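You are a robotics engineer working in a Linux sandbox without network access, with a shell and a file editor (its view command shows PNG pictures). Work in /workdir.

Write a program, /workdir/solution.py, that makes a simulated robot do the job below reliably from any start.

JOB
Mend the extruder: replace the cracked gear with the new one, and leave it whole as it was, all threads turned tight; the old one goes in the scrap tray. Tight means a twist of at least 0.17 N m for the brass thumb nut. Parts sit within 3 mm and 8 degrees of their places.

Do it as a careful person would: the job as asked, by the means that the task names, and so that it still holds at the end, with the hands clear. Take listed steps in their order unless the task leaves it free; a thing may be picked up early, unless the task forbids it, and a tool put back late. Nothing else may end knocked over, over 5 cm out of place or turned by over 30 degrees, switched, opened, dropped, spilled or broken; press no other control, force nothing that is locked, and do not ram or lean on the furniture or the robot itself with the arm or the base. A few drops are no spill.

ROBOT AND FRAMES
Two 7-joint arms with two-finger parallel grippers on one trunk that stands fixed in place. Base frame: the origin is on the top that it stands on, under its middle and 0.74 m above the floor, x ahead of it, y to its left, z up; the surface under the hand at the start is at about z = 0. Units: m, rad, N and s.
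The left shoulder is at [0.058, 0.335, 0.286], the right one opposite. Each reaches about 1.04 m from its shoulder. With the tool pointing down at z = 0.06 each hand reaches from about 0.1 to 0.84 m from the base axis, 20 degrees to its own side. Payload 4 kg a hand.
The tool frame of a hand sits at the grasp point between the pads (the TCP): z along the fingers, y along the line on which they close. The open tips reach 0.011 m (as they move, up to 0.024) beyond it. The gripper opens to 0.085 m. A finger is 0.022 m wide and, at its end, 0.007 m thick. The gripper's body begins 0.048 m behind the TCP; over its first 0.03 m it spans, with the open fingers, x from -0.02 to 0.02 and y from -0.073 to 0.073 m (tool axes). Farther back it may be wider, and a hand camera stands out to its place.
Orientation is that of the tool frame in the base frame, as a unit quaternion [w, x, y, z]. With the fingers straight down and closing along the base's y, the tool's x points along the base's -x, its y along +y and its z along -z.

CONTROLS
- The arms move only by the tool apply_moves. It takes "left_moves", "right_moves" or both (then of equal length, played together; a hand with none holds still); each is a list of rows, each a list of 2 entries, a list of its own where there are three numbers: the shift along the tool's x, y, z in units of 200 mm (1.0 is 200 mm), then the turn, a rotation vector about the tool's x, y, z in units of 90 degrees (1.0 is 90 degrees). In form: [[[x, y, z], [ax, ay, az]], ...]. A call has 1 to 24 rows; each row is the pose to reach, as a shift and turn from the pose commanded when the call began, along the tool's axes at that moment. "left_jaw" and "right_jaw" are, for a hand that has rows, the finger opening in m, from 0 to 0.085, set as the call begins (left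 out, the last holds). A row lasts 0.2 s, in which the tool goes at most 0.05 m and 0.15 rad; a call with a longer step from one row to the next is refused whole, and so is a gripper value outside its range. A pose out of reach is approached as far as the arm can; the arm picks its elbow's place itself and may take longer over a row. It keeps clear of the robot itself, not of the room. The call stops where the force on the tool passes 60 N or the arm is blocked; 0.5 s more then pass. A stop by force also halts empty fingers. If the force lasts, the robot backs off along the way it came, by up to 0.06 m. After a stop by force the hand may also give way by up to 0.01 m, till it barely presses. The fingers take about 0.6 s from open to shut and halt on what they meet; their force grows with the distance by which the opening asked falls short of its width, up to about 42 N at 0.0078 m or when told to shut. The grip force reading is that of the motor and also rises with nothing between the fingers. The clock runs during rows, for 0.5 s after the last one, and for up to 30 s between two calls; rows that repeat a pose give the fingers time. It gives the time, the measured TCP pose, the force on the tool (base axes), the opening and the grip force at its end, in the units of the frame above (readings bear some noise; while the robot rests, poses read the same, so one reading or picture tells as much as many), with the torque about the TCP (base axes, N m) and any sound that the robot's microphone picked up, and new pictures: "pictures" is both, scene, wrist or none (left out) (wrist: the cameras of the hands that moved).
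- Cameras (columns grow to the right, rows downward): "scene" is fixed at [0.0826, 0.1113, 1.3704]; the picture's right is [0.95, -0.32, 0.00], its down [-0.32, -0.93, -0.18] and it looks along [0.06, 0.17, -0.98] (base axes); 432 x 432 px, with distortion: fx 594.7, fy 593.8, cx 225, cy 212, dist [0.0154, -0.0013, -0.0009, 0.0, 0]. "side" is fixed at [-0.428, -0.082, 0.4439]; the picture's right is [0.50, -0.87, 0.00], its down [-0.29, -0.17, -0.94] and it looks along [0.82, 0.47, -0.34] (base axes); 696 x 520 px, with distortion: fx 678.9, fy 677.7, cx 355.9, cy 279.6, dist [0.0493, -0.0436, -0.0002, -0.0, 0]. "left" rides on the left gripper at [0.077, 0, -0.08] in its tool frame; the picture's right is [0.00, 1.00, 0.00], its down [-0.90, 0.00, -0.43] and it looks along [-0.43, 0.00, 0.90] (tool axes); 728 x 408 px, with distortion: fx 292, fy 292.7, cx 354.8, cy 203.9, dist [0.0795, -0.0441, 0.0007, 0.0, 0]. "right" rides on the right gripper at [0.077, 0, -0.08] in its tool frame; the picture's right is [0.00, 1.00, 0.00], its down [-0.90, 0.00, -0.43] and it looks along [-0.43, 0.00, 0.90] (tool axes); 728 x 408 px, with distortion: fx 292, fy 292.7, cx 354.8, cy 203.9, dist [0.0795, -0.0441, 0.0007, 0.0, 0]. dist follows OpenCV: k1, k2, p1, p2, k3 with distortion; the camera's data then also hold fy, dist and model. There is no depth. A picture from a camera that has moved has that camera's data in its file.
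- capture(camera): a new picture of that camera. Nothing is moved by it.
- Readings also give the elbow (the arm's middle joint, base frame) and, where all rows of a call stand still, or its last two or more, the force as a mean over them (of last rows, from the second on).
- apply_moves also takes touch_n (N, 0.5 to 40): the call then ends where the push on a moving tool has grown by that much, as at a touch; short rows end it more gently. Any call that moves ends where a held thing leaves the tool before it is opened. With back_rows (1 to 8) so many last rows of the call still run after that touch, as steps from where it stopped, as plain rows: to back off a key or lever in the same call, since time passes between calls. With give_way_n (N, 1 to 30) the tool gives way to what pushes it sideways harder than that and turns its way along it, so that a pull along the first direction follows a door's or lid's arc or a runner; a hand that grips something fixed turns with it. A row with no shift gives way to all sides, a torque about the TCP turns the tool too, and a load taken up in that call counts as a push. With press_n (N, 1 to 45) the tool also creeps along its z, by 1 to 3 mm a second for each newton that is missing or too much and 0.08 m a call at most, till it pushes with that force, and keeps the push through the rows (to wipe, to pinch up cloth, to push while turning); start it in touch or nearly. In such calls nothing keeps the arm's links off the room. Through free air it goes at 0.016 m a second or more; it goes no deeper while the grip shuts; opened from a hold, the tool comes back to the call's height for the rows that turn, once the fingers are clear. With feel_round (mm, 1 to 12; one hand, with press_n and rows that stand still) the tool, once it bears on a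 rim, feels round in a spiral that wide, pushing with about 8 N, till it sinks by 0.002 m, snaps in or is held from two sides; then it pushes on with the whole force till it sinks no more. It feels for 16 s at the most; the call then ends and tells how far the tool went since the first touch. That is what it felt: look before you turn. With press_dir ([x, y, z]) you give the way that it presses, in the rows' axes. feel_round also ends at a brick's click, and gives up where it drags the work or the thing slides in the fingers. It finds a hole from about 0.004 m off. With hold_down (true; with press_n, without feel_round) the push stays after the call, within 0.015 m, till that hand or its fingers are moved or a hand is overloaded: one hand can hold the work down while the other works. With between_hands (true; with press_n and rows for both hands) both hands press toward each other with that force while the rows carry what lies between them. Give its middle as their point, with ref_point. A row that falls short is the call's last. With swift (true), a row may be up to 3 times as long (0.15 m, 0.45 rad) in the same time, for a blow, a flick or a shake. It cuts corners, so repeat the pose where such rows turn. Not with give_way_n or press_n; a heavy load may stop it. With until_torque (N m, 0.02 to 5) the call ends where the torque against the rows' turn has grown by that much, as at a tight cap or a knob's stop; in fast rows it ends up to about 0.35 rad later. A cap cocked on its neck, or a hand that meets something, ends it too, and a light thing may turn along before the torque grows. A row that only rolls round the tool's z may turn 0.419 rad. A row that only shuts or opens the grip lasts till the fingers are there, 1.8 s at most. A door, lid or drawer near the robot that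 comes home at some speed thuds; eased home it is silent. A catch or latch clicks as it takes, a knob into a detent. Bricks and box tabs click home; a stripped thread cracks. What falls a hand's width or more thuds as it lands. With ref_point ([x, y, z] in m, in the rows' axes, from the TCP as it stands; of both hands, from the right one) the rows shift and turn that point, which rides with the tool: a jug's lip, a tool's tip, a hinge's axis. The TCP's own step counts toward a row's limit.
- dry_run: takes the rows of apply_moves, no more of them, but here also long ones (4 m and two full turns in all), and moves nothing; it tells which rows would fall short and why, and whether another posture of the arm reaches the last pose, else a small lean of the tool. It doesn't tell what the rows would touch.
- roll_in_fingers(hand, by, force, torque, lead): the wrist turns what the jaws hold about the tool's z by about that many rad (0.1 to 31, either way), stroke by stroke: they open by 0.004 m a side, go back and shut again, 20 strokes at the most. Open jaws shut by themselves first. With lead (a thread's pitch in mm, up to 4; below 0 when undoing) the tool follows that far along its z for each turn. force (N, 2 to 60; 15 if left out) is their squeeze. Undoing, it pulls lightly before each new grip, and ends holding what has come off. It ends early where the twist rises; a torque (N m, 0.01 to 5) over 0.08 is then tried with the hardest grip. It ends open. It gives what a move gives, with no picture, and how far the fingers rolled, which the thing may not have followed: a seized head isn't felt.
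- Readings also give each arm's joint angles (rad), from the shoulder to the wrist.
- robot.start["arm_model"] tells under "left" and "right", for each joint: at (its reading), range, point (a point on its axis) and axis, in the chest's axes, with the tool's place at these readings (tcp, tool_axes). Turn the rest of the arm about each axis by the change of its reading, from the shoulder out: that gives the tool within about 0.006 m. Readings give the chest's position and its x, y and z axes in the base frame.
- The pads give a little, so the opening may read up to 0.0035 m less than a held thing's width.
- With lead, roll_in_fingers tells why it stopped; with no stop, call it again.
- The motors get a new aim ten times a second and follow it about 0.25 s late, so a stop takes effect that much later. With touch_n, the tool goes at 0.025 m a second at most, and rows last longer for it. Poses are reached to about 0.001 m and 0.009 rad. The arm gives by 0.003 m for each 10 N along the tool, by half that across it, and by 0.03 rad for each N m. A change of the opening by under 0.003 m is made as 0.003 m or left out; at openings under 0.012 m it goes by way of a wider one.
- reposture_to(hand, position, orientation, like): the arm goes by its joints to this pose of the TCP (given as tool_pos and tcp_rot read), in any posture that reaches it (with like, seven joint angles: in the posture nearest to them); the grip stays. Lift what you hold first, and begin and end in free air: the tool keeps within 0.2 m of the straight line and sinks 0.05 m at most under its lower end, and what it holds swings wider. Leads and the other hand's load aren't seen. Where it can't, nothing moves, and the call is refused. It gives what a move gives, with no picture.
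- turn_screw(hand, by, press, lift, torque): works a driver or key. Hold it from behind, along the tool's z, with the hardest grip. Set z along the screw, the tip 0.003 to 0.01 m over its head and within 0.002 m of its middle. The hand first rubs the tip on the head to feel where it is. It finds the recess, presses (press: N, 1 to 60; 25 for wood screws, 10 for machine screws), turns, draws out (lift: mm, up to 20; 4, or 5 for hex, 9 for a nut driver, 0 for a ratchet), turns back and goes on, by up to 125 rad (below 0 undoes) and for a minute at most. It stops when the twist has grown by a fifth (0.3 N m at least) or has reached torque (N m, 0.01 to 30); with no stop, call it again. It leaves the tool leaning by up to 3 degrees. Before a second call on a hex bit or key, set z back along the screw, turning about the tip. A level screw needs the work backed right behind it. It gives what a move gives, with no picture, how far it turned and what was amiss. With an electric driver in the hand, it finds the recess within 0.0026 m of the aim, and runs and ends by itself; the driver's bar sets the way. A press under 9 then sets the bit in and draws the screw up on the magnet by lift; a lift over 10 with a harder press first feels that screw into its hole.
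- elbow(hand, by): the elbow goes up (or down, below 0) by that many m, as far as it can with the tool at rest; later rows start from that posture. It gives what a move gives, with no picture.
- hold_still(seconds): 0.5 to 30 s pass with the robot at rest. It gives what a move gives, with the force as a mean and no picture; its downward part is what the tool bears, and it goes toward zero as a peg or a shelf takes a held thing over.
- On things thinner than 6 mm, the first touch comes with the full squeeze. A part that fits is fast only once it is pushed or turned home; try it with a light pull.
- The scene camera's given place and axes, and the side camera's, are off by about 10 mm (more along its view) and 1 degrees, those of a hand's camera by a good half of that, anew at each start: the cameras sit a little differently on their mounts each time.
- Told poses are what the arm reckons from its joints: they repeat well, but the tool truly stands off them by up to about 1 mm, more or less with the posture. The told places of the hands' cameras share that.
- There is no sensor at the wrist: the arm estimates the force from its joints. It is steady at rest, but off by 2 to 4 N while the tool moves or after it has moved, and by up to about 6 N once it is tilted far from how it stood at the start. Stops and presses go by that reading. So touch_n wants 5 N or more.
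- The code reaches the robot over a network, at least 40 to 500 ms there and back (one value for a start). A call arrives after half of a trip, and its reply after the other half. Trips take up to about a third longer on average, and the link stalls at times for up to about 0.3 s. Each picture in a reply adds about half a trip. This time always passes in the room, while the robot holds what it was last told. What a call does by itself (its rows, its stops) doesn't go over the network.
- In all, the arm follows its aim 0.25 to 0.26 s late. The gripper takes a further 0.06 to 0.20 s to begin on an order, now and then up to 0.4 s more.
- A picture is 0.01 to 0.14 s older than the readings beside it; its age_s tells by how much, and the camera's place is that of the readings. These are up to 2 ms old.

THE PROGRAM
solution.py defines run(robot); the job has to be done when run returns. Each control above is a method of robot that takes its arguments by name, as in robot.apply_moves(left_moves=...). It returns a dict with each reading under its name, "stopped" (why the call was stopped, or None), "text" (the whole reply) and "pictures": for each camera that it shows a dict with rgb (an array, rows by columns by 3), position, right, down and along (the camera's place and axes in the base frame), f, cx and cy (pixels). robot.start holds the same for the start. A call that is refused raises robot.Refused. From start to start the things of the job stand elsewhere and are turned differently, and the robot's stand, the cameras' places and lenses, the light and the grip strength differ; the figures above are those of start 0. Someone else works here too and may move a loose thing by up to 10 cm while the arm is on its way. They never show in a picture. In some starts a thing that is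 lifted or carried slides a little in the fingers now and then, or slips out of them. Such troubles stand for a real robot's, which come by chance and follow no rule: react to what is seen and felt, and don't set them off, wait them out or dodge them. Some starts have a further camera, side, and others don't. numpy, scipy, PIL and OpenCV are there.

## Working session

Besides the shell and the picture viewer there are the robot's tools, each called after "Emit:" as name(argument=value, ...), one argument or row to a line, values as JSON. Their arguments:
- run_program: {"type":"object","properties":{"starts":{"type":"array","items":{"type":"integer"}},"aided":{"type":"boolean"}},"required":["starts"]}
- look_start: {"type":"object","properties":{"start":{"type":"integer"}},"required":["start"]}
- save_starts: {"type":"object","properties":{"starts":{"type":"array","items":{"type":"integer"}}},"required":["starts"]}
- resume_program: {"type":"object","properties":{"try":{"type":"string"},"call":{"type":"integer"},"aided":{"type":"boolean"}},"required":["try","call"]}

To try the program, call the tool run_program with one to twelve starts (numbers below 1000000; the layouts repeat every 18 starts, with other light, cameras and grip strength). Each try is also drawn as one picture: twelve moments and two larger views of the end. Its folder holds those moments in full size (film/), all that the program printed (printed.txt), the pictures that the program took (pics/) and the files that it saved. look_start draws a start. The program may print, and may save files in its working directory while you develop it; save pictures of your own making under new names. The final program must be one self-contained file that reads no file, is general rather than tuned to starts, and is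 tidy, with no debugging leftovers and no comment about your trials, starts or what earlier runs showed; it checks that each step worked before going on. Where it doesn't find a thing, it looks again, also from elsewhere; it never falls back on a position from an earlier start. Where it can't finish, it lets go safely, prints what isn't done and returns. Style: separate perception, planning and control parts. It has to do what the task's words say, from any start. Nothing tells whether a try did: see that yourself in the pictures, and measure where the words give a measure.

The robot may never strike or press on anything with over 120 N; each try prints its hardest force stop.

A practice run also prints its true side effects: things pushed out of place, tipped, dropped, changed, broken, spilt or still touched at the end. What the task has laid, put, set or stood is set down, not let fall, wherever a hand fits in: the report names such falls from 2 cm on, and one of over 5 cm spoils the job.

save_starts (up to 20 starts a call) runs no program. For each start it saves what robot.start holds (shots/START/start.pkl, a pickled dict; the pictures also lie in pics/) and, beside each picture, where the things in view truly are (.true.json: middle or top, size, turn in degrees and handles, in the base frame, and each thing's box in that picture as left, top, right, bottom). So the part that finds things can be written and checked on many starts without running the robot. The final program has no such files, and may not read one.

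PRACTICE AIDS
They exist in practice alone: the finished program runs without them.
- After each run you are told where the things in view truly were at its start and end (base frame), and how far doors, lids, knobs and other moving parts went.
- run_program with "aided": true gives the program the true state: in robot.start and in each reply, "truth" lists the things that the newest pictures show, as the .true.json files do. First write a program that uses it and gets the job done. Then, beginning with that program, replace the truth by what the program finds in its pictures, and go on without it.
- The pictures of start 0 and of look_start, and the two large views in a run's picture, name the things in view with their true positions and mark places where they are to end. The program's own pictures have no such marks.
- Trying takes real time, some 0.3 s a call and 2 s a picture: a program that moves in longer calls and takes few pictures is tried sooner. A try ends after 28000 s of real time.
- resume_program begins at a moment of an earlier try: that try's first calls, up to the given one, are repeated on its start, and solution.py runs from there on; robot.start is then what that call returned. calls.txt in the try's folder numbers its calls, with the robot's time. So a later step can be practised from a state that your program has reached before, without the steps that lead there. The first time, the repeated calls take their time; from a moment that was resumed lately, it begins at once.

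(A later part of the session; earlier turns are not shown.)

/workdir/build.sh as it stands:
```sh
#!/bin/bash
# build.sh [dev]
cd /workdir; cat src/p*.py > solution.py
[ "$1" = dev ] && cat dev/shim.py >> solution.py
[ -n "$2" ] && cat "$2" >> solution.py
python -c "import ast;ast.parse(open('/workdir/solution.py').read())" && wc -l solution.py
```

```bash
cd /workdir && sed -n 1,330p src/p6_job.py
```

```text
# =============================================================================
# Control: handling parts
# =============================================================================

BENCH_MIDDLE = np.array([0.2, 0.15, 0.0])
SHOVE = 0.13
"""How far from its last known place a loose thing is looked for."""


class Workbench:
    """Finds, fetches and puts down parts with either arm."""

    def __init__(self, robot):
        self.link = Link(robot)
        self.arms = {side: Arm(self.link, side) for side in ("left", "right")}
        self.planner = Planner({side: arm.shoulder for side, arm in self.arms.items()})
        self.overhead = Camera()
        self.overviews = []
        self.extruder = None

    # ---- looking ----

    def add(self, part, frame, in_the_way=True):
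        self.planner.things.append(Thing(part, frame, in_the_way))
        return self.planner.things[-1]

    def standing(self):
        return [thing for thing in self.planner.things if thing.in_the_way]

    def overview(self):
        view = View(self.link.picture("scene"), self.overhead)
        if self.overhead.wood is None:
            self.overhead.learn_colours(view)
        self.overviews = self.overviews[-3:] + [view]
        return view

    def remap(self):
        self.planner.space = Space()
        for view in self.overviews:
            self.planner.space.absorb(view, self.standing())

    def elsewhere(self, part, thing=None):
        """Places that hold something other than this part."""
        places = [(np.array(start) * [1, 1, 0], radius + 0.02) for start, _, radius in self.planner.body]
        return places + [(other.frame.origin, 0.8 * min(other.part.size[:2]) / 2) for other in self.standing()
                         if other is not thing and other.part is part]

    def spot_from_above(self, views, part, thing=None):
        found = best_of(search(view, part, BENCH_MIDDLE, 0.7, avoid=self.elsewhere(part, thing)) for view in views)
        return found.frame if found.score > part.doubt else None

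    def spot(self, view, thing, reaches=(0.035, SHOVE)):
        """Looks for a thing on the table about its last known place."""
        for reach in reaches:
            found = locate(view, thing.part, thing.frame.origin * [1, 1, 0], reach, avoid=self.elsewhere(thing.part, thing))
            if found:
                return found
        return None

    def look_at(self, arm, target, height, ahead=0.015):
        leans = LEANS if arm.load is None else [arm.stance[4]]
        stances, costs = self.ready(arm).vantages(arm.side, target, height, arm.balls(), ahead, leans)
        order = np.argsort(costs + 0.1 * np.abs(stances[:, 3] - arm.stance[3])) if len(costs) else []
        self.travel_to_any(arm, stances[order[:3]] if len(costs) else [])
        return arm.look()

    def nearest_arm(self, point):
        """The arm that can best hover over a point."""
        def cost(arm):
            costs = self.planner.vantages(arm.side, point, 0.15, hand_balls(WIDE_OPEN), leans=LEANS)[1]
            return (costs[0] if len(costs) else BARRED) - arm.camera.calibrated
        for arm in self.arms.values():
            self.planner.limbs[arm.side] = []
        return min(self.arms.values(), key=cost)

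    def hunt(self, thing):
        """Looks for a thing that is not where it was: from above the bench, then with a hand, farther and farther off."""
        part, last = thing.part, thing.frame.origin * [1, 1, 0]
        for round_ in range(2):
            if round_:
                for arm in self.arms.values():
                    self.retire(arm)
            frame = self.spot_from_above([self.overview()], part, thing) if part is not NUT else None
            if frame is not None:
                thing.frame = frame
                return
            for place in last + (np.array([(0.0, 0, 0)]) if not round_ else ring(0.2, 0, 6)[:, :3]):
                try:
                    view = self.look_at(self.nearest_arm(place), place, 0.2)
                except Blocked:
                    continue
                found = locate(view, part, place, 0.22, avoid=self.elsewhere(part, thing))
                if found:
                    thing.frame = Frame.upright(found.frame.origin * [1, 1, 0], found.frame.yaw)
                    return
        raise Trouble(f"the {part.name} is nowhere to be seen")

    def circle(self, arm, plan):
        """Yields views from several sides.

        Each entry of the plan is a target, a height over it, and how far round the hand is to be, from 0 to 1."""
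        sense = None
        for target, height, share in plan:
            stances, costs = self.ready(arm).vantages(arm.side, target, height, arm.balls(), leans=LEANS)
            if not len(costs):
                continue
            fair = costs < costs[0] + 1
            low, high = stances[fair, 3].min(), stances[fair, 3].max()
            middle, half = (low + high) / 2, min(high - low, 190 * DEGREE) / 2
            sense = sense or (1 if arm.stance[3] > middle else -1)
            order = np.argsort(costs + np.abs(stances[:, 3] - middle - sense * half * (1 - 2 * share)))
            try:
                self.travel_to_any(arm, stances[order[:3]])
            except Blocked:
                continue
            yield arm.look()

    def calibrate_on(self, arm, thing, view, sighting):
        """Views a thing from several more sides, to learn where it is and how the hand's camera sits.

        Returns the views if that has worked."""
        calibration = Calibration(arm.camera, thing.part)
        calibration.add(view, sighting)
        plan = ((0, 0.13, 0), (0.05, 0.06, 0), (-0.05, 0.06, 0), (0, 0.08, 0.5), (-0.05, 0.06, 1), (0.05, 0.06, 1))
        for view in self.circle(arm, [(thing.frame.outward([x, 0, thing.part.size[2]]), *rest) for x, *rest in plan]):
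            calibration.add(view, self.spot(view, thing, (0.035,)))
            thing.frame = calibration.frame
        if not calibration.finish():
            return []
        thing.frame = calibration.frame
        return calibration.views

    # ---- moving ----

    def ready(self, arm):
        """Gets the other arm out of this one's way, and returns the planner, up to date."""
        for other in self.arms.values():
            if other is not arm:
                self.retire(other)
        self.planner.limbs = {side: each.limbs() for side, each in self.arms.items()}
        return self.planner

    def retire(self, arm):
        if np.linalg.norm(arm.stance[:3] - arm.rest[:3]) > 0.01:
            self.planner.limbs = {side: each.limbs() for side, each in self.arms.items()}
            rest = arm.rest.copy()
            rest[3] += np.clip(arm.stance[3] - rest[3], -np.pi, 0)
            self.take_route(arm, rest)

    def take_route(self, arm, end, jaw=None, then=()):
        balls = arm.balls(max(jaw or 0, arm.opening))
        misses = []
        for route, track in self.planner.routes(arm.side, arm.stance, end, balls):
            if any(passes(track, miss) for miss in misses):
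                continue
            misses.append(arm.first_miss([*route, *then]))
            if misses[-1] is None:
                arm.go(route, jaw)
                return
            if len(misses) > 8 or any(passes(between(end, stance, 0.01, 0.1), misses[-1]) for stance in then):
                break
        raise Blocked(f"the {arm.side} hand has no way there")

    def travel(self, arm, end, jaw=None, then=()):
        """Takes a hand to a stance, if it can go on from there through the stances in `then`."""
        self.ready(arm)
        self.take_route(arm, end, jaw, then)

    def travel_to_any(self, arm, ends):
        for end in ends:
            try:
                return self.travel(arm, end)
            except Blocked:
                continue
        raise Blocked(f"the {arm.side} hand has no way there")

    # ---- taking and putting ----

    def grips(self, part, places, **choices):
        self.planner.limbs = {side: [] for side in self.arms}
        grips = self.planner.grips(part, places, **choices)
        return sorted(grips, key=lambda grip: grip.cost + (not self.arms[grip.side].camera.calibrated))

    def hover(self, thing, grips):
        """Brings a hand over a thing with the first of the grips that it can reach."""
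        for grip in grips[:4]:
            arm = self.arms[grip.side]
            low = grip_stance(thing.part, thing.frame.origin, grip.yaws[0], grip.lean)
            try:
                self.travel(arm, raised(low, HOVER), thing.part.width + FINGER_ROOM, then=[low])
            except Blocked:
                continue
            return arm, grip
        raise Blocked(f"no hand reaches the {thing.part.name}")

    def grasp(self, arm, thing, grip):
        """Comes down on a thing and shuts the fingers; returns whether they hold it."""
        part = thing.part
        yaw = grip.yaws[0]
        if part.period == FULL_TURN:
            yaw += wrap(thing.frame.yaw - yaw, np.pi)
        low = grip_stance(part, thing.frame.origin, yaw, grip.lean)
        arm.go([raised(low, part.size[2] - part.tip_height + 0.015)])
        if arm.descend(low) < 0.002:
            arm.set_jaw(SHUT)
            if arm.holds(part):
                self.note_hold(arm, thing)
                return True
            arm.set_jaw(part.width + FINGER_ROOM)
        arm.go([raised(arm.stance, HOVER)])
        return False

    @staticmethod
    def note_hold(arm, thing):
        """Measures how a part that has just been gripped lies in the hand."""
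        hand = arm.frame
        centred = thing.frame.shifted(-hand.inward(thing.frame.origin)[1] * hand.axes[:, 1])
        found = fit(arm.look(), thing.part, centred, spans=(4, 3, 2, 2))
        arm.load, arm.in_hand = thing, hand.relate(found.frame if found.score > 0.35 else centred)
        thing.in_the_way = False

    def fetch(self, thing, choose):
        """Lifts a loose thing off the table with the best of the grips that `choose` gives for where it lies."""
        for _ in range(8):
            grips = choose()
            if not grips:
                return None, None
            arm, grip = self.hover(thing, grips)
            view = arm.look()
            found = self.spot(view, thing)
            if found is None:
                self.hunt(thing)
                continue
            before, thing.frame = thing.frame, Frame.upright(found.frame.origin * [1, 1, 0], found.frame.yaw)
            turned = thing.part.period == FULL_TURN and abs(wrap(thing.frame.yaw - before.yaw)) > 8 * DEGREE
            if not arm.camera.calibrated:
                self.calibrate_on(arm, thing, view, found)
            elif level_distance(before.origin, thing.frame.origin) < 0.012 and not turned and self.grasp(arm, thing, grip):
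                arm.go([raised(arm.stance, HOVER)])
                return arm, grip
        raise Trouble(f"the {thing.part.name} could not be picked up")

    def release(self, arm, rise=HOVER):
        thing, arm.load = arm.load, None
        frame = arm.frame.carry(arm.in_hand)
        thing.frame = Frame.upright(frame.origin, frame.yaw)
        arm.set_jaw(thing.part.width + FINGER_ROOM, strained=True)
        if rise:
            arm.go([raised(arm.stance, rise)])

    def set_down(self, arm, base, yaw):
        """Lowers the held part till it stands at `base`, and lets go; returns False if it finds no footing there."""
        thing, low = arm.load, placing_stance(arm.in_hand, base, yaw)
        self.travel(arm, raised(low, HOVER), then=[low])
        arm.go([raised(low, 0.036)])
        if not 0.002 < arm.descend(raised(low, -0.007)) < 0.016:
            arm.go([raised(low, HOVER)])
            return False
        self.release(arm)
        thing.frame = Frame.upright([*thing.frame.origin[:2], base[2]], thing.frame.yaw)
        thing.in_the_way = True
        return True

    def park(self, arm, next_holds=(), near=None):
        """Sets the held part down on a bare place of the table that also suits the holds that come next."""
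        thing, tried = arm.load, []
        near = self.extruder.frame.origin if near is None else near
        for _ in range(5):
            lean = placing_stance(arm.in_hand, np.zeros(3), 0.0)[4]
            self.planner.limbs = {side: [] for side in self.arms}
            places = self.planner.parking(thing, [(arm.side, lean, yaw_lead(arm.in_hand)), *next_holds], near, tried)
            if not places:
                break
            frame, yaw = places[0]
            tried.append(frame.origin)
            try:
                if self.set_down(arm, frame.origin, yaw):
                    return
            except Blocked:
                continue
        raise Trouble(f"there is no place to put the {thing.part.name} down")

    def fetch_for(self, thing, place, spare_lean, **choices):
        """Lifts a loose thing with a grip that serves at `place` too.

        If none does, or only one that leans over `spare_lean` more than needed there, it moves the thing nearer first."""
        ideals = self.grips(thing.part, [place], **choices)
        if not ideals:
            raise Trouble(f"no hand reaches the place for the {thing.part.name}")
        ideal = ideals[0]

        def suited():
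            return [grip for grip in self.grips(thing.part, [(thing.frame, [thing]), place], **choices)
                    if abs(grip.lean) <= abs(ideal.lean) + spare_lean and grip.cost < ideal.cost + 6]

        for _ in range(3):
            arm, grip = self.fetch(thing, suited)
            if arm:
                return arm, grip
            arm, _ = self.fetch(thing, lambda: self.grips(thing.part, [(thing.frame, [thing])]))
            if not arm:
                break
            self.park(arm, [(ideal.side, ideal.lean, ideal.yaws[0] - place[0].yaw)], place[0].origin)
        raise Trouble(f"no hand can bring the {thing.part.name} to its place")


# =============================================================================
# Control: the repair
# =============================================================================

MOST_TWIST = 0.55
"""The twist, in N m, at which tightening ends even if the pads do not slide."""
LIGHT_GRIP = NUT.width - 0.002
PULL = 0.003


class Repair(Workbench):
    def __init__(self, robot):
        super().__init__(robot)
        self.worker = self.tray = self.new_gear = self.old_gear = self.bridge = None
        self.nuts, self.strokes, self.thread_lengths = [], {}, {}

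    def steps(self):
        return [("finding the parts", self.survey),
                ("taking the first nut off", lambda: self.take_nut_off(0)),
                ("taking the second nut off", lambda: self.take_nut_off(1)),
                ("taking the bridge off", self.take_bridge_off),
                ("scrapping the cracked gear", self.scrap_old_gear),
                ("fitting the new gear", self.fit_new_gear),
                ("fitting the bridge", self.fit_bridge),
```

```bash
cd /workdir && sed -n 330,700p src/p6_job.py
```

```text
                ("fitting the bridge", self.fit_bridge),
                ("tightening the second nut", lambda: self.put_nut_on(1)),
                ("tightening the first nut", lambda: self.put_nut_on(0))]

    def seat(self, x, z):
        return self.extruder.frame.nudged([x, 0, z, 0, 0, 0])

    # ---- finding the parts ----

    def survey(self):
        for arm in self.arms.values():
            arm.go([arm.rest])
        self.extruder = self.discover(EXTRUDER)
        for arm in self.arms.values():
            away = arm.shoulder - self.extruder.frame.origin
            if np.hypot(*away[:2]) < 0.35:
                arm.rest[:2] = (arm.shoulder + 0.48 * heading(np.clip(bearing(away), -np.pi / 2, np.pi / 2)))[:2]
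        self.remap()
        arm = self.worker = self.nearest_arm(self.extruder.frame.origin)
        for _ in range(3):
            self.ready(arm)
            self.overview()
            view = self.look_at(arm, self.extruder.frame.origin, ABOVE_ALL)
            found = self.spot(view, self.extruder, (0.1,))
            if found is None:
                self.hunt(self.extruder)
                continue
            self.extruder.frame = Frame.upright(found.frame.origin * [1, 1, 0], found.frame.yaw)
            self.overview()
            self.align_overhead()
            views = self.calibrate_on(arm, self.extruder, view, found)
            if views:
                break
        else:
            raise Trouble("the extruder could not be measured")
        self.align_overhead()
        self.new_gear = self.discover(NEW_GEAR)
        self.tray = self.discover(TRAY)
        self.remap()
        for view in views:
            self.planner.space.absorb(view, self.standing())
        self.nuts = [self.add(NUT, self.seat(x, BRIDGE_TOP - 0.0005), False) for x in STUD_X]
        self.bridge = self.add(BRIDGE, self.seat(0, PLATE_TOP), False)
        self.old_gear = self.add(OLD_GEAR, self.seat(SHAFT_X, GEAR_SEAT), False)

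    def discover(self, part):
        frame = self.spot_from_above(self.overviews[::-1] or [self.overview()], part)
        if frame is not None:
            return self.add(part, frame)
        thing = self.add(part, Frame.upright(BENCH_MIDDLE), False)
        self.hunt(thing)
        thing.in_the_way = True
        return thing

    def align_overhead(self):
        """Shifts the scene camera so that it shows the extruder where the hand's camera has found it."""
        origin = self.extruder.frame.origin
        best = best_of(search(view, EXTRUDER, origin, 0.06) for view in self.overviews)
        if best.score > EXTRUDER.doubt:
            self.overhead.mount[:3] += self.overviews[0].told.axes.T @ (origin - best.frame.origin)
        self.remap()

    # ---- taking apart ----

    def stow(self, arm, thing, **hints):
        """Parks a part that has been taken off; one that falls on the way is looked for where it fell."""
        try:
            self.park(arm, **hints)
        except Dropped:
            self.recover(thing)

    def recover(self, thing):
        thing.frame = Frame.upright(thing.frame.origin * [1, 1, 0], thing.frame.yaw)
        self.hunt(thing)
        thing.in_the_way = True

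    def lift_off(self, thing, clear_at, grips):
        """Takes a part from its seat in the extruder and lifts it till its underside is over `clear_at`."""
        for _ in range(4):
            arm, grip = self.hover(thing, grips)
            found = locate(arm.look(), thing.part, thing.frame.origin, 0.006, on_table=False)
            if found and thing.part.period < FULL_TURN:
                thing.frame = Frame.upright(thing.frame.origin, found.frame.yaw)
            if not self.grasp(arm, thing, grip):
                continue
            top = raised(arm.stance, clear_at + 0.015 - thing.frame.origin[2])
            if arm.move(between(arm.stance, top, 0.005, 0.1), touch_n=15) is None and arm.is_at(top):
                return arm, grip
            self.release(arm)
        raise Trouble(f"the {thing.part.name} does not come off")

    def take_bridge_off(self):
        grips = self.grips(BRIDGE, [(self.bridge.frame, [self.extruder])], sides=[self.worker.side])
        arm, _ = self.lift_off(self.bridge, STUD_TOP, grips)
        self.stow(arm, self.bridge)

    def scrap_old_gear(self):
        gear = self.old_gear
        seat = (gear.frame, [self.extruder])
        direct = self.grips(gear.part, [seat, self.tray_floor()], sides=[self.worker.side])
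        plain = self.grips(gear.part, [seat], sides=[self.worker.side])
        if direct and direct[0].cost > plain[0].cost + 4:
            direct = []
        arm, _ = self.lift_off(gear, STUD_TOP, direct or plain)
        if not direct:
            ideal = self.grips(gear.part, [self.tray_floor()])[:1]
            self.stow(arm, gear, next_holds=[(grip.side, grip.lean, 0.0) for grip in ideal],
                      near=(self.extruder.frame.origin + self.tray.frame.origin) / 2)
        for _ in range(5):
            try:
                if arm.load is None:
                    arm, _ = self.fetch_for(gear, self.tray_floor(), np.pi)
                if self.put_in_tray(arm):
                    return
            except Dropped:
                self.recover(gear)
        raise Trouble("the cracked gear is not in the tray")

    def tray_floor(self):
        return self.tray.frame.shifted(TRAY_FLOOR * UP), [self.tray]

    def see_tray(self, arm):
        """Measures the tray's place anew; returns the view."""
        for _ in range(3):
            view = self.look_at(arm, self.tray.frame.origin, 0.2, ahead=0.03)
            if arm.load:
                view.paint(view.clear, Thing(arm.load.part, arm.frame.carry(arm.in_hand)).corners(0.003), 0)
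            found = search(view, TRAY, self.tray.frame.origin, SHOVE, avoid=self.elsewhere(TRAY, self.tray))
            if found.score < 0.5:
                self.hunt(self.tray)
                continue
            before, self.tray.frame = self.tray.frame, fit(view, TRAY, found.frame, spans=(8, 5, 3, 2)).frame
            if level_distance(before.origin, found.frame.origin) < 0.04:
                return view
        raise Trouble("the scrap tray could not be measured")

    def put_in_tray(self, arm):
        gear, lean = self.old_gear, arm.stance[4]
        try:
            self.see_tray(arm)
            floor, ignore = self.tray_floor()
            yaws = self.planner.yaws(arm.side, floor.origin)
            costs = self.planner.visit_cost(arm.side, gear.part, floor.origin, yaws, lean, ignore)
            if not self.set_down(arm, floor.origin, yaws[np.argmin(costs + 0.1 * np.abs(yaws - arm.stance[3]))]):
                return False
        except Blocked:
            self.park(arm, near=self.tray.frame.origin)
            return False
        view = self.see_tray(arm)
        found = search(view, GEAR, gear.frame.origin, 0.03, on_table=False)
        inside = (np.abs(self.tray.frame.inward(found.frame.origin)[:2]) < 0.035).all()
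        gear.in_the_way = not (found.score > GEAR.doubt and inside)
        return not gear.in_the_way

    # ---- putting together ----

    def check_hold(self, arm):
        """Measures anew how the held part lies in the hand; returns whether it can be put on like that."""
        found = locate_in_hand(arm.look(), arm.load.part, arm.in_hand)
        change = arm.in_hand.relate(found.frame)
        if found.score > 0.35:
            arm.in_hand = found.frame
        return found.score > 0.35 and np.linalg.norm(change.origin) < 0.003 and change.tilt < 4 * DEGREE

    def put_on(self, thing, seat, mouth, sink, yaw=None, leans=LEANS):
        """Brings a loose part onto its pins, whose tops are at `mouth`; `sink` works it down if it stops short.

        Returns the arm, which still holds it."""
        depth = mouth - seat.origin[2]
        for attempt in range(6):
            try:
                arm, grip = self.fetch_for(thing, (seat, [self.extruder]), DEGREE, sides=[self.worker.side], leans=leans)

                def seated():
                    aim = grip.yaws[1] if yaw is None else yaw
                    if thing.part.period == FULL_TURN:
                        aim += wrap(seat.yaw + yaw_lead(arm.in_hand) - aim)
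                    return placing_stance(arm.in_hand, seat.origin, aim)

                clear = max(depth + 0.012, EXTRUDER.size[2] + 0.015 - seat.origin[2])
                self.travel(arm, raised(seated(), clear), then=[seated()])
                if self.check_hold(arm) or attempt > 2:
                    low = seated()
                    arm.go([raised(low, depth + 0.006)])
                    arm.descend(raised(low, -0.004))
                    if sink(arm, lambda: arm.stance[2] - low[2]):
                        return arm
                    arm.go([raised(arm.stance, low[2] + clear - arm.stance[2])])
                self.park(arm)
            except Dropped:
                self.recover(thing)
        raise Trouble(f"the {thing.part.name} does not go on")

    @staticmethod
    def feel_down(arm, gap, enough=0.0018):
        for radius in (3, 5):
            if gap() > enough:
                arm.press([arm.stance] * 2, 8, feel_round=radius)
        return gap() <= enough

    def mesh(self, arm, gap):
        """Feels the gear onto its shaft, then turns it by a tooth at most, till it drops in beside the pinion."""
        if not self.feel_down(arm, gap, 0.012):
            return False
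        start = arm.stance[3]
        sense = 1 if start < self.planner.facing(arm.side, arm.stance) else -1
        for step in range(7):
            if gap() < 0.0018:
                return True
            base = arm.frame.carry(arm.in_hand).origin
            turns = (1, 2, 3, 3, 3) if gap() > 0.007 else (0, 0, 0, 0, 0)
            arm.press([placing_stance(arm.in_hand, base, arm.stance[3] + sense * k * DEGREE) for k in turns], 5)
        return gap() < 0.0018

    def fit_new_gear(self):
        self.release(self.put_on(self.new_gear, self.seat(SHAFT_X, GEAR_SEAT), SHAFT_TOP, self.mesh))

    def fit_bridge(self):
        self.release(self.put_on(self.bridge, self.seat(0, PLATE_TOP), STUD_TOP, self.feel_down))

    # ---- the nuts ----

    @staticmethod
    def arc(stroke, base, start, end, rise=0.0, step=None):
        """The stances that take the fingers round a nut from one yaw to another."""
        count = int(np.ceil(abs(end - start) / (step or (0.14 if abs(stroke.lean) > DEGREE else 0.4))))
        share = np.arange(1, count + 1) / count
        return list(grip_stance(NUT, base + rise * share[:, None] * UP, start + share * (end - start), stroke.lean))

    def find_stroke(self, base):
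        """Brings a hand over a nut and finds out how far it can turn there."""
        self.planner.limbs = {side: [] for side in self.arms}
        arm = self.worker
        for stroke in self.planner.strokes(arm.side, base, [self.extruder])[:6]:
            middle = (stroke.low + stroke.high) / 2
            low = grip_stance(NUT, base, middle, stroke.lean)
            try:
                self.travel(arm, raised(low, 0.03), NUT.width + FINGER_ROOM, then=[low])
            except Blocked:
                continue
            ends = [stroke.low - 3 * DEGREE, stroke.high + 3 * DEGREE]
            for k, lift in itertools.product((0, 1), (0, 0.018)):
                stances = [raised(low, lift)] + self.arc(stroke, base + lift * UP, middle, ends[k], step=5 * DEGREE)
                short = self.link.first_shortfall(arm.side, rows_from(arm.frame, stances))
                ends[k] = stances[-1 if short is None else max(short - 1, 0)][3] + 1e-6
            stroke.low, stroke.high = ends[0] + 3 * DEGREE, ends[1] - 3 * DEGREE
            if stroke.high - stroke.low > 1.5 * FLUTE:
                return arm, stroke
        raise Trouble("no hand has room to turn the nut")

    def wind(self, arm, stroke, base, start, end, jaw, pull=False, **options):
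        """Grips the nut and turns it. Returns where its underside then is, and whether it followed a light pull."""
        rise = PITCH * (end - start) / FULL_TURN
        stances = [grip_stance(NUT, base, start, stroke.lean)] * 3 + self.arc(stroke, base, start, end, rise)
        if pull:
            stances += [raised(stances[-1], PULL)] * 2
        stopped = arm.move(stances, jaw, **options)
        if stopped or not arm.is_at(stances[-1], 0.006):
            raise Blocked("the nut could not be turned")
        if not arm.holds(NUT):
            raise Trouble("the fingers have missed the nut")
        return base + rise * UP, pull and stances[-1][2] - arm.stance[2] < PULL / 2

    def unwind(self, arm, stroke, base, end):
        """Lets go of the nut and turns the open fingers round it."""
        here = grip_stance(NUT, base, arm.aim[3], stroke.lean)
        stances = [here] * 3 + self.arc(stroke, base, here[3], end + 1e-6)
        if arm.move(stances, NUT.width + FINGER_ROOM, strained=True) or not arm.is_at(stances[-1]):
            raise Blocked("the fingers could not go round the nut")

    def take_nut_off(self, index):
        nut = self.nuts[index]
        base = nut.frame.origin
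        arm, stroke = self.find_stroke(base)
        self.strokes[index] = stroke
        if arm.descend(grip_stance(NUT, base, arm.aim[3], stroke.lean)) > 0.002:
            raise Trouble("the fingers do not get round the nut")
        turned, free = 0.0, False
        while not free:
            if turned > 12 * FULL_TURN:
                raise Trouble("the nut does not come off")
            self.unwind(arm, stroke, base, stroke.low)
            turned += stroke.high - stroke.low
            base, free = self.wind(arm, stroke, base, stroke.low, stroke.high, SHUT, pull=turned > 3 * FULL_TURN)
            base[2] = min(base[2], NUT_LOOSE + 0.001)
        self.thread_lengths[index] = turned
        nut.frame = Frame.upright(base + PULL * UP)
        self.note_hold(arm, nut)
        arm.go([raised(arm.stance, 0.009)])
        arm.move(self.arc(stroke, base + 0.012 * UP, stroke.high, (stroke.low + stroke.high) / 2))
        arm.go([raised(arm.stance, 0.02)])
        self.stow(arm, nut)

    def put_nut_on(self, index):
        nut, stroke = self.nuts[index], self.strokes[index]
        seat = self.seat(STUD_X[index], NUT_LOOSE)
        arm = self.put_on(nut, seat, STUD_TOP, self.feel_down, (stroke.low + stroke.high) / 2, [stroke.lean])
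        self.release(arm, rise=0)
        width = stroke.high - stroke.low
        base, turned, caught = seat.origin, 0.0, False
        for _ in range(int(5 * FULL_TURN / width) + 1):
            self.unwind(arm, stroke, base, stroke.high)
            turned += width
            base, free = self.wind(arm, stroke, base, stroke.high, stroke.low, LIGHT_GRIP, pull=turned > FULL_TURN)
            if free:
                base, turned = seat.origin, FULL_TURN / 2
            elif turned > FULL_TURN:
                caught = True
                break
        if not caught:
            raise Trouble("the nut does not catch on its thread")
        stalls = 0
        while stalls < 2:
            if turned > self.thread_lengths[index] + 4 * FULL_TURN:
                raise Trouble("the nut does not get tight")
            if not stalls:
                self.unwind(arm, stroke, base, stroke.high)
                turned += width
                base, _ = self.wind(arm, stroke, base, stroke.high, stroke.low, LIGHT_GRIP)
                base[2] = max(base[2], BRIDGE_TOP - 0.0005)
            if turned >= self.thread_lengths[index]:
                stalls = stalls + 1 if self.tighten(arm, stroke, base) else 0
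        self.unwind(arm, stroke, base, (stroke.low + stroke.high) / 2)
        arm.go([raised(arm.stance, HOVER)])

    def tighten(self, arm, stroke, base):
        """Turns the nut on by a flute and a half with the hardest grip, and returns whether it has stalled.

        These pads slide round the nut at about 0.4 N m, so one that is seen to stand still is tight."""
        start = stroke.low + 1.5 * FLUTE
        self.unwind(arm, stroke, base, start)
        arm.set_jaw(SHUT)
        before = arm.look()
        stopped = arm.move(self.arc(stroke, base, start, stroke.low, step=5 * DEGREE), strained=True, until_torque=MOST_TWIST)
        if not arm.holds(NUT):
            raise Trouble("the fingers have missed the nut")
        if stopped:
            return "torque" in stopped
        return stood_still(before, arm.look(), base)

    # ---- ending ----

    def stand_down(self):
        """Sets down whatever is held, and takes the hands away."""
        for arm in self.arms.values():
            try:
                if arm.load:
                    self.park(arm)
                elif arm.stance[2] < 0.15:
                    arm.set_jaw(max(arm.opening, NUT.width + FINGER_ROOM))
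                    arm.go([raised(arm.stance, HOVER)])
                self.retire(arm)
            except Trouble as trouble:
                print(f"The {arm.side} hand stays where it is: {trouble}.")


def run(robot):
    repair = Repair(robot)
    steps = repair.steps()
    for done, (name, step) in enumerate(steps):
        try:
            step()
        except Trouble as trouble:
            print(f"Stopped while {name}: {trouble}.")
            print("Not done: " + ", ".join(name for name, _ in steps[done:]) + ".")
            break
        print(f"Done: {name}.")
    repair.stand_down()
```

```bash
cd /workdir && cat dev/shim.py dev/mod.py dev/lg.py dev/see.py dev/ov.py dev/r1.py dev/drop.py; ls runs dev
```

```text
# ---- dev shim ----
import pickle as _pickle, time as _time, sys as _sys, traceback as _tb
np.set_printoptions(precision=4, suppress=True, linewidth=200)
_S = dict(n=0, truth=[], pics=0, t0=_time.time())
import builtins as _bi
_LOG = open('log.txt', 'w', buffering=1)
def _log(*a):
    _bi.print(*a, file=_LOG)
    if str(a[0]).strip().split(' ')[0] in ('TROUBLE', 'SAMPLE', 'real', 'INJECT', 'REFUSED', 'VERDICT') and 'no way there' not in str(a): _bi.print(('(%d) ' % _S['n'] + ' '.join(map(str, a)).strip())[:150])
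def print(*a):
    _bi.print(*a, file=_LOG)
    if not str(a[0]).startswith('Done'): _bi.print(*a)
def _note_truth(r):
    if r.get('truth'): _S['truth'] = r['truth']
def _where():
    f = _sys._getframe(2); names = []
    while f and len(names) < 9:
        if f.f_code.co_name not in ('<lambda>', 'run', '_run', 'inner', '<module>', 'move', 'act', 'take_route', 'picture', '_look2', '_tno2', '_fs2', 'first_shortfall', 'first_miss'): names.append(f.f_code.co_name)
        if f.f_code.co_name == 'run': break
        f = f.f_back
    return '<'.join(names[:3])
class _Robot:
    def __init__(s, r): s._r = r; s.start = r.start; s.Refused = r.Refused; _note_truth(r.start)
    def __getattr__(s, name):
        fn = getattr(s._r, name)
        def call(**k):
            try: r = fn(**k)
            except s.Refused as e:
                _log('REFUSED', name, e, _where()); raise
            _S['n'] += 1; _note_truth(r)
            if name == 'capture':
                _S['pics'] += 1; _S['pic'] = r
                _log('#%d capture %s %s' % (_S['n'], k['camera'], _where()))
            elif name == 'dry_run':
                if 'every row' not in r['text']: _log('#%d dry %s | %s' % (_S['n'], _where(), r['text'][:230].replace('\n', ' ')))
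            else:
                h = 'left' if 'left_moves' in k else 'right'
                rows = k.get(h + '_moves', []); o = {a: b for a, b in k.items() if not a.endswith('_moves') and a != 'press_dir'}
                q = r[h + '_tcp_rot']; R = Rotation.from_quat(np.roll(q, -1)).as_matrix(); st = stance_of(Frame(np.array(r[h + '_tool_pos']), R), 0)
                snd = [l for l in r['text'].split('\n') if 'sound' in l or 'heard' in l or 'sank' in l]
                _log('#%d t%.1f %s %s n%d %s p%s y%.1f l%.1f o%.4f g%.0f F%s q7 %.2f %s %s' % (_S['n'], r['t'], h[0] if name == 'apply_moves' else name, _where(), len(rows), o or '', st[:3], st[3] / DEGREE, st[4] / DEGREE, r[h + '_opening'], r[h + '_gripper_force'], r[h + '_force'], r[h + '_joint angles'][6], ('STOP ' + r['stopped'].replace('stopped in ', '').replace(' (right hand)', '').split(';')[0].replace('the force on the tool changed by as much as was asked', 'touch')[:150]) if r['stopped'] else '', snd or ''))
            return r
        return call
_NAMES = {'thumb nut': 'brass thumb nut', 'new gear': 'gear', 'extruder': 'idler bridge'}
def _err(part, frame):
    names = ['gear', 'cracked gear'] if part is GEAR else [_NAMES.get(part.name, part.name)]
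    c = frame.outward([0, 0, part.size[2] / 2 if part is not EXTRUDER else 0.055])
    ts = [t for t in _S['truth'] if t['name'] in names and 'centre' in t]
    if not ts: return ''
    t = min(ts, key=lambda t: np.linalg.norm(c - t['centre']))
    return 'ERR %s yaw %.1f (true tilt %s)' % (((c - t['centre']) * 1000).round(1), wrap(frame.yaw - t['yaw'] * DEGREE, part.period or 1e-9) / DEGREE, t.get('tilt'))
_look = Arm.look
def _look2(self):
    v = _look(self)
    _pickle.dump(dict(picture=_S['pic']['pictures'][self.side], truth=_S['pic'].get('truth'), hand=(v.hand.origin, v.hand.axes), opening=self.opening, mount=self.camera.mount.copy(), wood=self.camera.wood, calibrated=self.camera.calibrated,
                      in_hand=(self.in_hand.origin, self.in_hand.axes) if self.load else None, load=self.load.part.name if self.load else None), open('v%03d.pkl' % _S['n'], 'wb'))
    return v
Arm.look = _look2
_search, _locate, _lih, _calibrate, _fit = search, locate, locate_in_hand, Calibration.finish, fit
def search(view, part, centre, reach, *a, **k):
    r = _search(view, part, centre, reach, *a, **k); _log('   search', part.name, 'reach', reach, 'score %.2f' % r.score, r.frame.origin, _err(part, r.frame) if view.hand is None or part is TRAY else ''); return r
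def locate(view, part, *a, **k):
    r = _locate(view, part, *a, **k); _log('   locate', part.name, *(('%.2f' % r.score, r.frame.origin, _err(part, r.frame)) if r else ('NONE',))); return r
def locate_in_hand(view, part, in_hand):
    r = _lih(view, part, in_hand); ch = in_hand.relate(r.frame)
    _log('   in hand', part.name, '%.2f' % r.score, 'change', (ch.origin * 1000).round(1), 'tilt %.1f' % (ch.tilt / DEGREE), _err(part, view.hand.carry(r.frame))); return r
def _cal2(self):
    r = _calibrate(self); _log('   calibrate', r, len(self.views), (self.camera.mount * 1000).round(1), *((self.frame.origin, self.frame.yaw / DEGREE, _err(self.part, self.frame), np.round([share_on_edges(v, self.part, self.frame, e, 1.2) for v, e in self.edges.items()], 2)) if self.frame else ('NONE',))); return r
Calibration.finish = _cal2
def fit(view, part, frame, *a, **k):
    r = _fit(view, part, frame, *a, **k)
    if _sys._getframe(1).f_code.co_name == 'note_hold': _log('   hold', part.name, '%.2f' % r.score, 'moved', ((r.frame.origin - frame.origin) * 1000).round(1), 'in hand', (view.hand.inward(r.frame.origin) * 1000).round(1), _err(part, r.frame))
    return r
_fa = flute_angle
def flute_angle(view, frame):
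    r = _fa(view, frame); ts = [t for t in _S['truth'] if 'nut' in t['name']]
    t = min(ts, key=lambda t: np.linalg.norm(frame.origin - t['centre'])) if ts else None
    _log('   flute %.1f q %.2f' % (wrap(r[0], FLUTE) / DEGREE, r[1]), *(('true', t['yaw'], 'z', t['centre'][2], 'err %.1f' % (wrap(r[0] - t['yaw'] * DEGREE, FLUTE) / DEGREE)) if t else ())); return r
_fs = Repair.find_stroke
def _fs2(self, base):
    arm, s = _fs(self, base); _log('   stroke lean %.0f from %.0f to %.0f' % (s.lean / DEGREE, s.low / DEGREE, s.high / DEGREE)); return arm, s
Repair.find_stroke = _fs2
_ti = Trouble.__init__
def _ti2(self, *a):
    Exception.__init__(self, *a); _log('   TROUBLE', type(self).__name__, *a)
Trouble.__init__ = _ti2
import gzip as _gzip, io as _io
_PARTS = {p.name: p for p in (NUT, GEAR, NEW_GEAR, OLD_GEAR, BRIDGE, EXTRUDER, TRAY)}
_CLASSES = (Repair, Link, Arm, Planner, Space, Camera, View, Thing, Frame, Stroke, Grip)
def _freeze(o, seen):
    if isinstance(o, Part): return ('part', o.name)
    if isinstance(o, _CLASSES):
        if id(o) in seen: return ('ref', id(o))
        seen.add(id(o)); d = {k: v for k, v in o.__dict__.items() if k not in ('robot', 'readings', 'cells')}
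        if isinstance(o, Space): d.update(depth=None, elbow_room=None)
        return ('obj', type(o).__name__, id(o), {k: _freeze(v, seen) for k, v in d.items()})
    if isinstance(o, list): return ('list', [_freeze(v, seen) for v in o])
    if isinstance(o, dict): return ('dict', {k: _freeze(v, seen) for k, v in o.items()})
    return ('raw', o)
def _thaw(f, made):
    if f[0] == 'part': return _PARTS[f[1]]
    if f[0] == 'ref': return made[f[1]]
    if f[0] == 'obj':
        cls = globals()[f[1]]; o = made[f[2]] = cls() if cls is Space else object.__new__(cls)
        for k, v in f[3].items(): o.__dict__[k] = _thaw(v, made)
        return o
    if f[0] == 'list': return [_thaw(v, made) for v in f[1]]
    if f[0] == 'dict': return {k: _thaw(v, made) for k, v in f[1].items()}
    return f[1]
RESUME = None
_steps, _init = Repair.steps, Repair.__init__
def _init2(self, robot):
    if not RESUME: return _init(self, robot)
    f = _pickle.load(_gzip.open('/workdir/runs/%s/state%d.gz' % RESUME)); robot.start.setdefault('arm_model', {s: dict(point=[[0.06, y, -0.128]]) for s, y in (('left', .33), ('right', -.33))})
    _init(self, robot); made = {f[2]: self}
    for k, v in f[3].items(): self.__dict__[k] = _thaw(v, made)
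    self.link.robot, self.link.readings = robot, robot.start
def _steps2(self):
    def wrapped(k, step):
        def inner():
            if RESUME and k < RESUME[1]: return
            _log('=== step %d begins after call %d' % (k, _S['n']))
            if k: _pickle.dump(_freeze(self, set()), _gzip.open('state%d.gz' % k, 'wb', compresslevel=1))
            step()
        return inner
    return [(name, wrapped(k, step)) for k, (name, step) in enumerate(_steps(self))]
Repair.steps, Repair.__init__ = _steps2, _init2
_run = run
def run(robot):
    try: _run(_Robot(robot))
    finally: _log('real %.0f s, cpu %.0f s, calls %d, pictures %d' % (_time.time() - _S['t0'], _time.process_time(), _S['n'], _S['pics']))
_tno = Repair.take_nut_off
def _tno2(self, index):
    if index == 0:
        _pickle.dump(dict(air=np.packbits(self.planner.space.air), bare=self.planner.space.bare, things=[(t.part.name, t.frame.origin, t.frame.yaw, t.in_the_way) for t in self.planner.things], mount=self.overhead.mount), open('space.pkl', 'wb'))
    return _tno(self, index)
Repair.take_nut_off = _tno2
import glob,sys,types,pickle,json,time
sys.path.insert(0,'/workdir/dev')
from util import load,truth
src=''.join(open(f).read() for f in sorted(glob.glob('/workdir/src/p*.py')))
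open('/tmp/sol_dev.py','w').write(src)
sys.path.insert(0,'/tmp'); sys.dont_write_bytecode=True
from sol_dev import *
import sol_dev
STARTS=[0,1,2,3,4,5,6,7,8,9,10,11,12,13,14,16,17]
def tr(i):
    T={}
    for t in truth(i):
        if t['name']=='tray': T.setdefault('scrap tray',dict(centre=t['top'],yaw=t['yaw']))
        else: T[t['name']]=t
    return T
CAM_IN_TOOL=Frame(np.array([0.077,0,-0.08]),np.array([[0,1,0],[-0.903,0,-0.429],[-0.429,0,0.903]]).T)
def hand_of(pic):
    axes=Rotation.from_matrix(np.array([pic['right'],pic['down'],pic['along']],float).T).as_matrix()
    return Frame(np.array(pic['position']),axes).carry(CAM_IN_TOOL.inverse())
def draw(view,items,scale=2,crop=None):
    im=cv2.resize(np.clip(view.rgb,0,255).astype(np.uint8)[:,:,::-1],None,fx=scale,fy=scale,interpolation=cv2.INTER_CUBIC)
    m=cv2.resize(view.clear,None,fx=scale,fy=scale,interpolation=cv2.INTER_NEAREST)
    cs,_=cv2.findContours(1-m,cv2.RETR_LIST,cv2.CHAIN_APPROX_SIMPLE); cv2.drawContours(im,cs,-1,(0,255,0),1)
    for part,frame in items:
        for u in view.project(frame.outward(part.rims[:,:3])):
            cv2.circle(im,tuple(np.round((u+.5)*scale-.5).astype(int).tolist()),1,(255,0,0),-1)
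    if crop: im=im[int(crop[1]*scale):int(crop[3]*scale),int(crop[0]*scale):int(crop[2]*scale)]
    return im
def sheet(ims,cols,name='m1'):
    ims=list(ims)
    while len(ims)%cols: ims.append(np.zeros_like(ims[0]))
    cv2.imwrite('/workdir/pics/%s.png'%name,np.vstack([np.hstack(ims[i:i+cols]) for i in range(0,len(ims),cols)]))
def saved(run,n):
    d=pickle.load(open('/workdir/runs/%s/v%03d.pkl'%(run,int(n)),'rb')); cam=Camera(); cam.mount=d['mount']; cam.wood=d['wood']; cam.calibrated=d['calibrated']
    v=View(d['picture'],cam,Frame(*d['hand']),d['opening']); return v,d
# lg.py RUN [from_call [to_call]] : compact log; 'q' as last arg = only notable lines
import sys,re
args=[a for a in sys.argv[1:] if a!='q']; quiet='q' in sys.argv
run=args[0]; lo=int(args[1]) if len(args)>1 else 0; hi=int(args[2]) if len(args)>2 else 1e9
n=0; winds=0; out=[]
import os
f='/workdir/runs/%s/log.txt'%run
for l in open(f if os.path.exists(f) else f.replace('log.txt','printed.txt')):
    l=l.rstrip(); m=re.match(r'#(\d+)',l)
    if m: n=int(m.group(1))
    if not lo<=n<=hi: continue
    if len(args)==1 and m and 'STOP' not in l and re.search(r' (un)?wind<',l): winds+=' wind<' in l; continue
    if 'capture' in l or l.startswith('Done'): continue
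    l=re.sub(r"\{'(left|right)_jaw': ([\d.]+)\}",r'j\2',l); l=re.sub(r' +',' ',l); l=l.replace("{'touch_n': 6} ",'').replace('(true tilt 0)','')
    if quiet:
        if m and not re.search(r'dry|press|feel|mesh|STOP(?! row \d+( \(left hand\))?: touch)|sound|heard',l): continue
        if re.match(r' search (?!scrap)',l) and 'reach 0.7' not in l: continue
        l=re.sub(r'\[[-\d. ]*\] (?=ERR|$)','',l)
        if not m and not l.startswith('==='): l='(%d)'%n+l
    if winds and (not quiet or l.startswith('===')): print('   ... %d winds'%winds); winds=0
    print(l[:200])
# see.py RUN N [N...] : crops of saved wrist views
import sys,pickle,cv2,numpy as np
run=sys.argv[1]; ims=[]
full='full' in sys.argv
for n in [a for a in sys.argv[2:] if a!='full']:
    d=pickle.load(open('/workdir/runs/%s/v%03d.pkl'%(run,int(n)),'rb')); im=np.asarray(d['picture']['rgb'])[:,:,::-1]
    im=im.copy() if full else cv2.resize(im[170:330,275:435],None,fx=3,fy=3,interpolation=cv2.INTER_CUBIC)
    cv2.putText(im,n,(5,20),0,.7,(0,0,255),2); ims.append(im)
cols=2 if full else 3
while len(ims)%cols: ims.append(np.zeros_like(ims[0]))
cv2.imwrite('/workdir/pics/m1.png',np.vstack([np.hstack(ims[i:i+cols]) for i in range(0,len(ims),cols)]))
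# ov.py RUN part N... : overlay of true pose (blue) with the saved mount
from mod import *
run,name=sys.argv[1:3]; part=dict(nut=NUT,gear=GEAR,bridge=BRIDGE,ex=EXTRUDER,tray=TRAY)[name]; key=dict(nut='nut',gear='gear',bridge='bridge',ex='bridge',tray='scrap')[name]
ims=[]
for n in sys.argv[3:]:
    v,d=saved(run,n); t=min([t for t in d['truth'] if key in t['name']],key=lambda t:np.linalg.norm(v.hand.origin-t['centre']))
    f=Frame.upright(np.array(t['centre'])-[0,0,0.055 if name=='ex' else part.size[2]/2],t['yaw']*DEGREE)
    if name in('ex','tray'): im=draw(v,[(part,f)],1)
    else: im=draw(v,[(part,f)],3,(275,170,435,330) if name!='bridge' else (275,100,435,330))
    cv2.putText(im,n,(5,20),0,.7,(0,0,255),2); ims.append(im)
sheet(ims,2 if name in('ex','tray') else 3)
RESUME=('018_start12', 2); SEED=2
TABLE=np.array([0.17,0.08,0.0])
PLACES=lambda rep: {'brass thumb nut': rep.nuts[0].frame.origin}
OTHERS=lambda rep: [rep.nuts[1].frame.origin+0.007*UP]
N='brass thumb nut'
PLAN=[(N,m) for m in [0,35,20,35,'ex','ex',35,'ex','ex',20,'ex','ex',35,'ex','ex',0,'ex','ex']]

# ---- drop probe ----
def _probe(robot):
    rep = Repair(robot); arm = rep.worker; rng = np.random.default_rng(SEED); ex = rep.extruder.frame
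    _S['n'] = 0
    def true(name, near):
        ts = [t for t in _S['truth'] if t['name'] == name and all(np.linalg.norm(np.subtract(t['centre'], o)) > 0.004 for o in OTHERS(rep))]
        return min(ts, key=lambda t: np.linalg.norm(np.subtract(t['centre'], near))) if ts else None
    def choose(point, yaw0, period, opening, lean=0.0):
        rep.planner.limbs = {s: [] for s in rep.arms}
        yaws = rep.planner.yaws('right', point) if yaw0 is None else np.array([y for y in yaw0 + period * np.arange(-6, 7) if abs(y - rep.planner.facing('right', point)) < np.pi])
        st = np.array([[*point, y, lean] for y in yaws]); c = rep.planner.cost('right', st, hand_balls(opening), [rep.extruder]) + rng.uniform(0, .3, len(st))
        return st[np.argsort(c)[:3]]
    def pick(name, at):
        rep.look_at(arm, np.array(at), 0.12); t = true(name, at)
        if t is None: return None
        c = np.array(t['centre']); kind = name.split()[-1]; flat = t['tilt'] < 8
        for attempt in range(2):
            opening = dict(nut=0.045, gear=0.03 if flat else 0.075, bridge=0.06)[kind]
            low = max(t['foot_top_z'][0], 0) + dict(nut=0.003, gear=0.0145 if flat else 0.004, bridge=0.015)[kind]
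            width = dict(nut=0.024, gear=0.014 if flat else 0.056, bridge=0.036)[kind]
            point = np.r_[c[:2], low + fingertip(width)]
            for st in choose(point, t['yaw'] * DEGREE if kind == 'bridge' else None, np.pi, opening):
                try: rep.travel(arm, np.r_[st[:2], 0.15, st[3:]], opening, then=[st])
                except Blocked: continue
                arm.go([raised(st, 0.035)]); arm.descend(st); arm.set_jaw(0.0); got = arm.opening > 0.006
                if got: arm.look()
                arm.go([np.r_[st[:2], 0.16, st[3:]]])
                if got and arm.opening > 0.006: return arm.frame.inward(c + (0.16 - st[2]) * UP)
                break
            rep.look_at(arm, c, 0.12); t = true(name, c); c = np.array(t['centre'])
        return None
    places = dict(PLACES(rep))
    for k, (name, mode) in enumerate(PLAN):
        try:
            kind = name.split()[-1]
            offset = pick(name, places[name])
            if offset is None: _log('SAMPLE', k, name, 'not picked'); continue
            arm.look()
            half = dict(nut=0.007, gear=0.013, bridge=0.017)[kind]
            if mode == 'ex':
                x = dict(nut=STUD_X[0], gear=SHAFT_X, bridge=0)[kind]; r = rng.uniform(0.003, dict(nut=0.025, gear=0.05, bridge=0.05)[kind])
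                goal = ex.outward([x, 0, 0.09 + half + rng.uniform(0, 0.025)]) + r * heading(rng.uniform(0, 7)); lean = 0.0
            else:
                goal = TABLE + np.r_[rng.uniform(-.02, .02, 2), rng.uniform(0.05, 0.11)]; lean = rng.choice([-1, 1]) * mode * DEGREE
            sts = choose(goal, ex.yaw if kind == 'bridge' else None, np.pi, arm.opening, lean); sts[:, :3] = goal - tool_axes(sts) @ offset
            rep.travel_to_any(arm, raised(sts, 0.03)); st = raised(arm.stance, -0.03); arm.go([st])
            v = rng.uniform(0, 0.012) * heading(rng.uniform(0, 7))
            arm.move([st + np.r_[j * v, 0, 0] for j in (1, 2, 2, 2, 2)], arm.opening + 0.012); arm.go([raised(arm.stance, 0.05)], 0.085)
            rep.look_at(arm, goal * [1, 1, 0], 0.22); first = _S['n']; t = true(name, goal)
            if t is None:
                rep.retire(arm); rep.overview(); t = true(name, goal)
                if t is None: _log('SAMPLE', k, name, 'lost'); return
                rep.look_at(arm, np.array(t['centre']) * [1, 1, 0] + [0.03, 0, 0], 0.22); first = _S['n']
            places[name] = c = np.array(t['centre']); ns = [first]
            for view in rep.circle(arm, [(c, max(0.07, 0.125 - c[2]), share) for share in (0, 0.5, 1)]): ns.append(_S['n'])
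            _log('SAMPLE', k, name, mode, 'views', ns, 'from', (ex.inward(goal) * 1000).round(), 'to', (ex.inward(c) * 1000).round(), 'tilt', t['tilt'], 'yaw', t['yaw'])
        except Trouble as e:
            _log('SAMPLE', k, name, 'trouble', e)
            try: arm.go([raised(arm.stance, 0.06)])
            except Trouble: pass
def run(robot):
    try: _probe(_Robot(robot))
    finally: _log('real %.0f s' % (_time.time() - _S['t0']))
dev:
base.py
col.py
drop.py
dump.py
e1.py
e10.py
e11.py
e2.py
e3.py
e4.py
e5.py
e6.py
e7.py
e8.py
e9.py
fit0.py
lg.py
meas.py
mod.py
mont.py
ov.py
r1.py
see.py
shim.py
t1.py
t10.py
t11.py
t12.py
t13.py
t2.py
t3.py
t4.py
t5.py
t6.py
t7.py
t8.py
t9.py
util.py
x0.npy

runs:
003_start0
004_start0
005_start0
006_start0
007_start0
008_start0
009_start0
010_start0
011_start0
012_start0
013_start0
014_start0
015_start0
016_start0
017_start2
017_start5
018_start12
018_start14
018_start6
018_start7
019_start14
020_start14
021_start14
022_start12
023_start12
```

```bash
cd /workdir && ./build.sh dev && df -h /workdir | tail -1 && du -sh runs
```

```text
1891 solution.py
/dev/vda        252G  2.3G   79G   3% /
813M	runs
```

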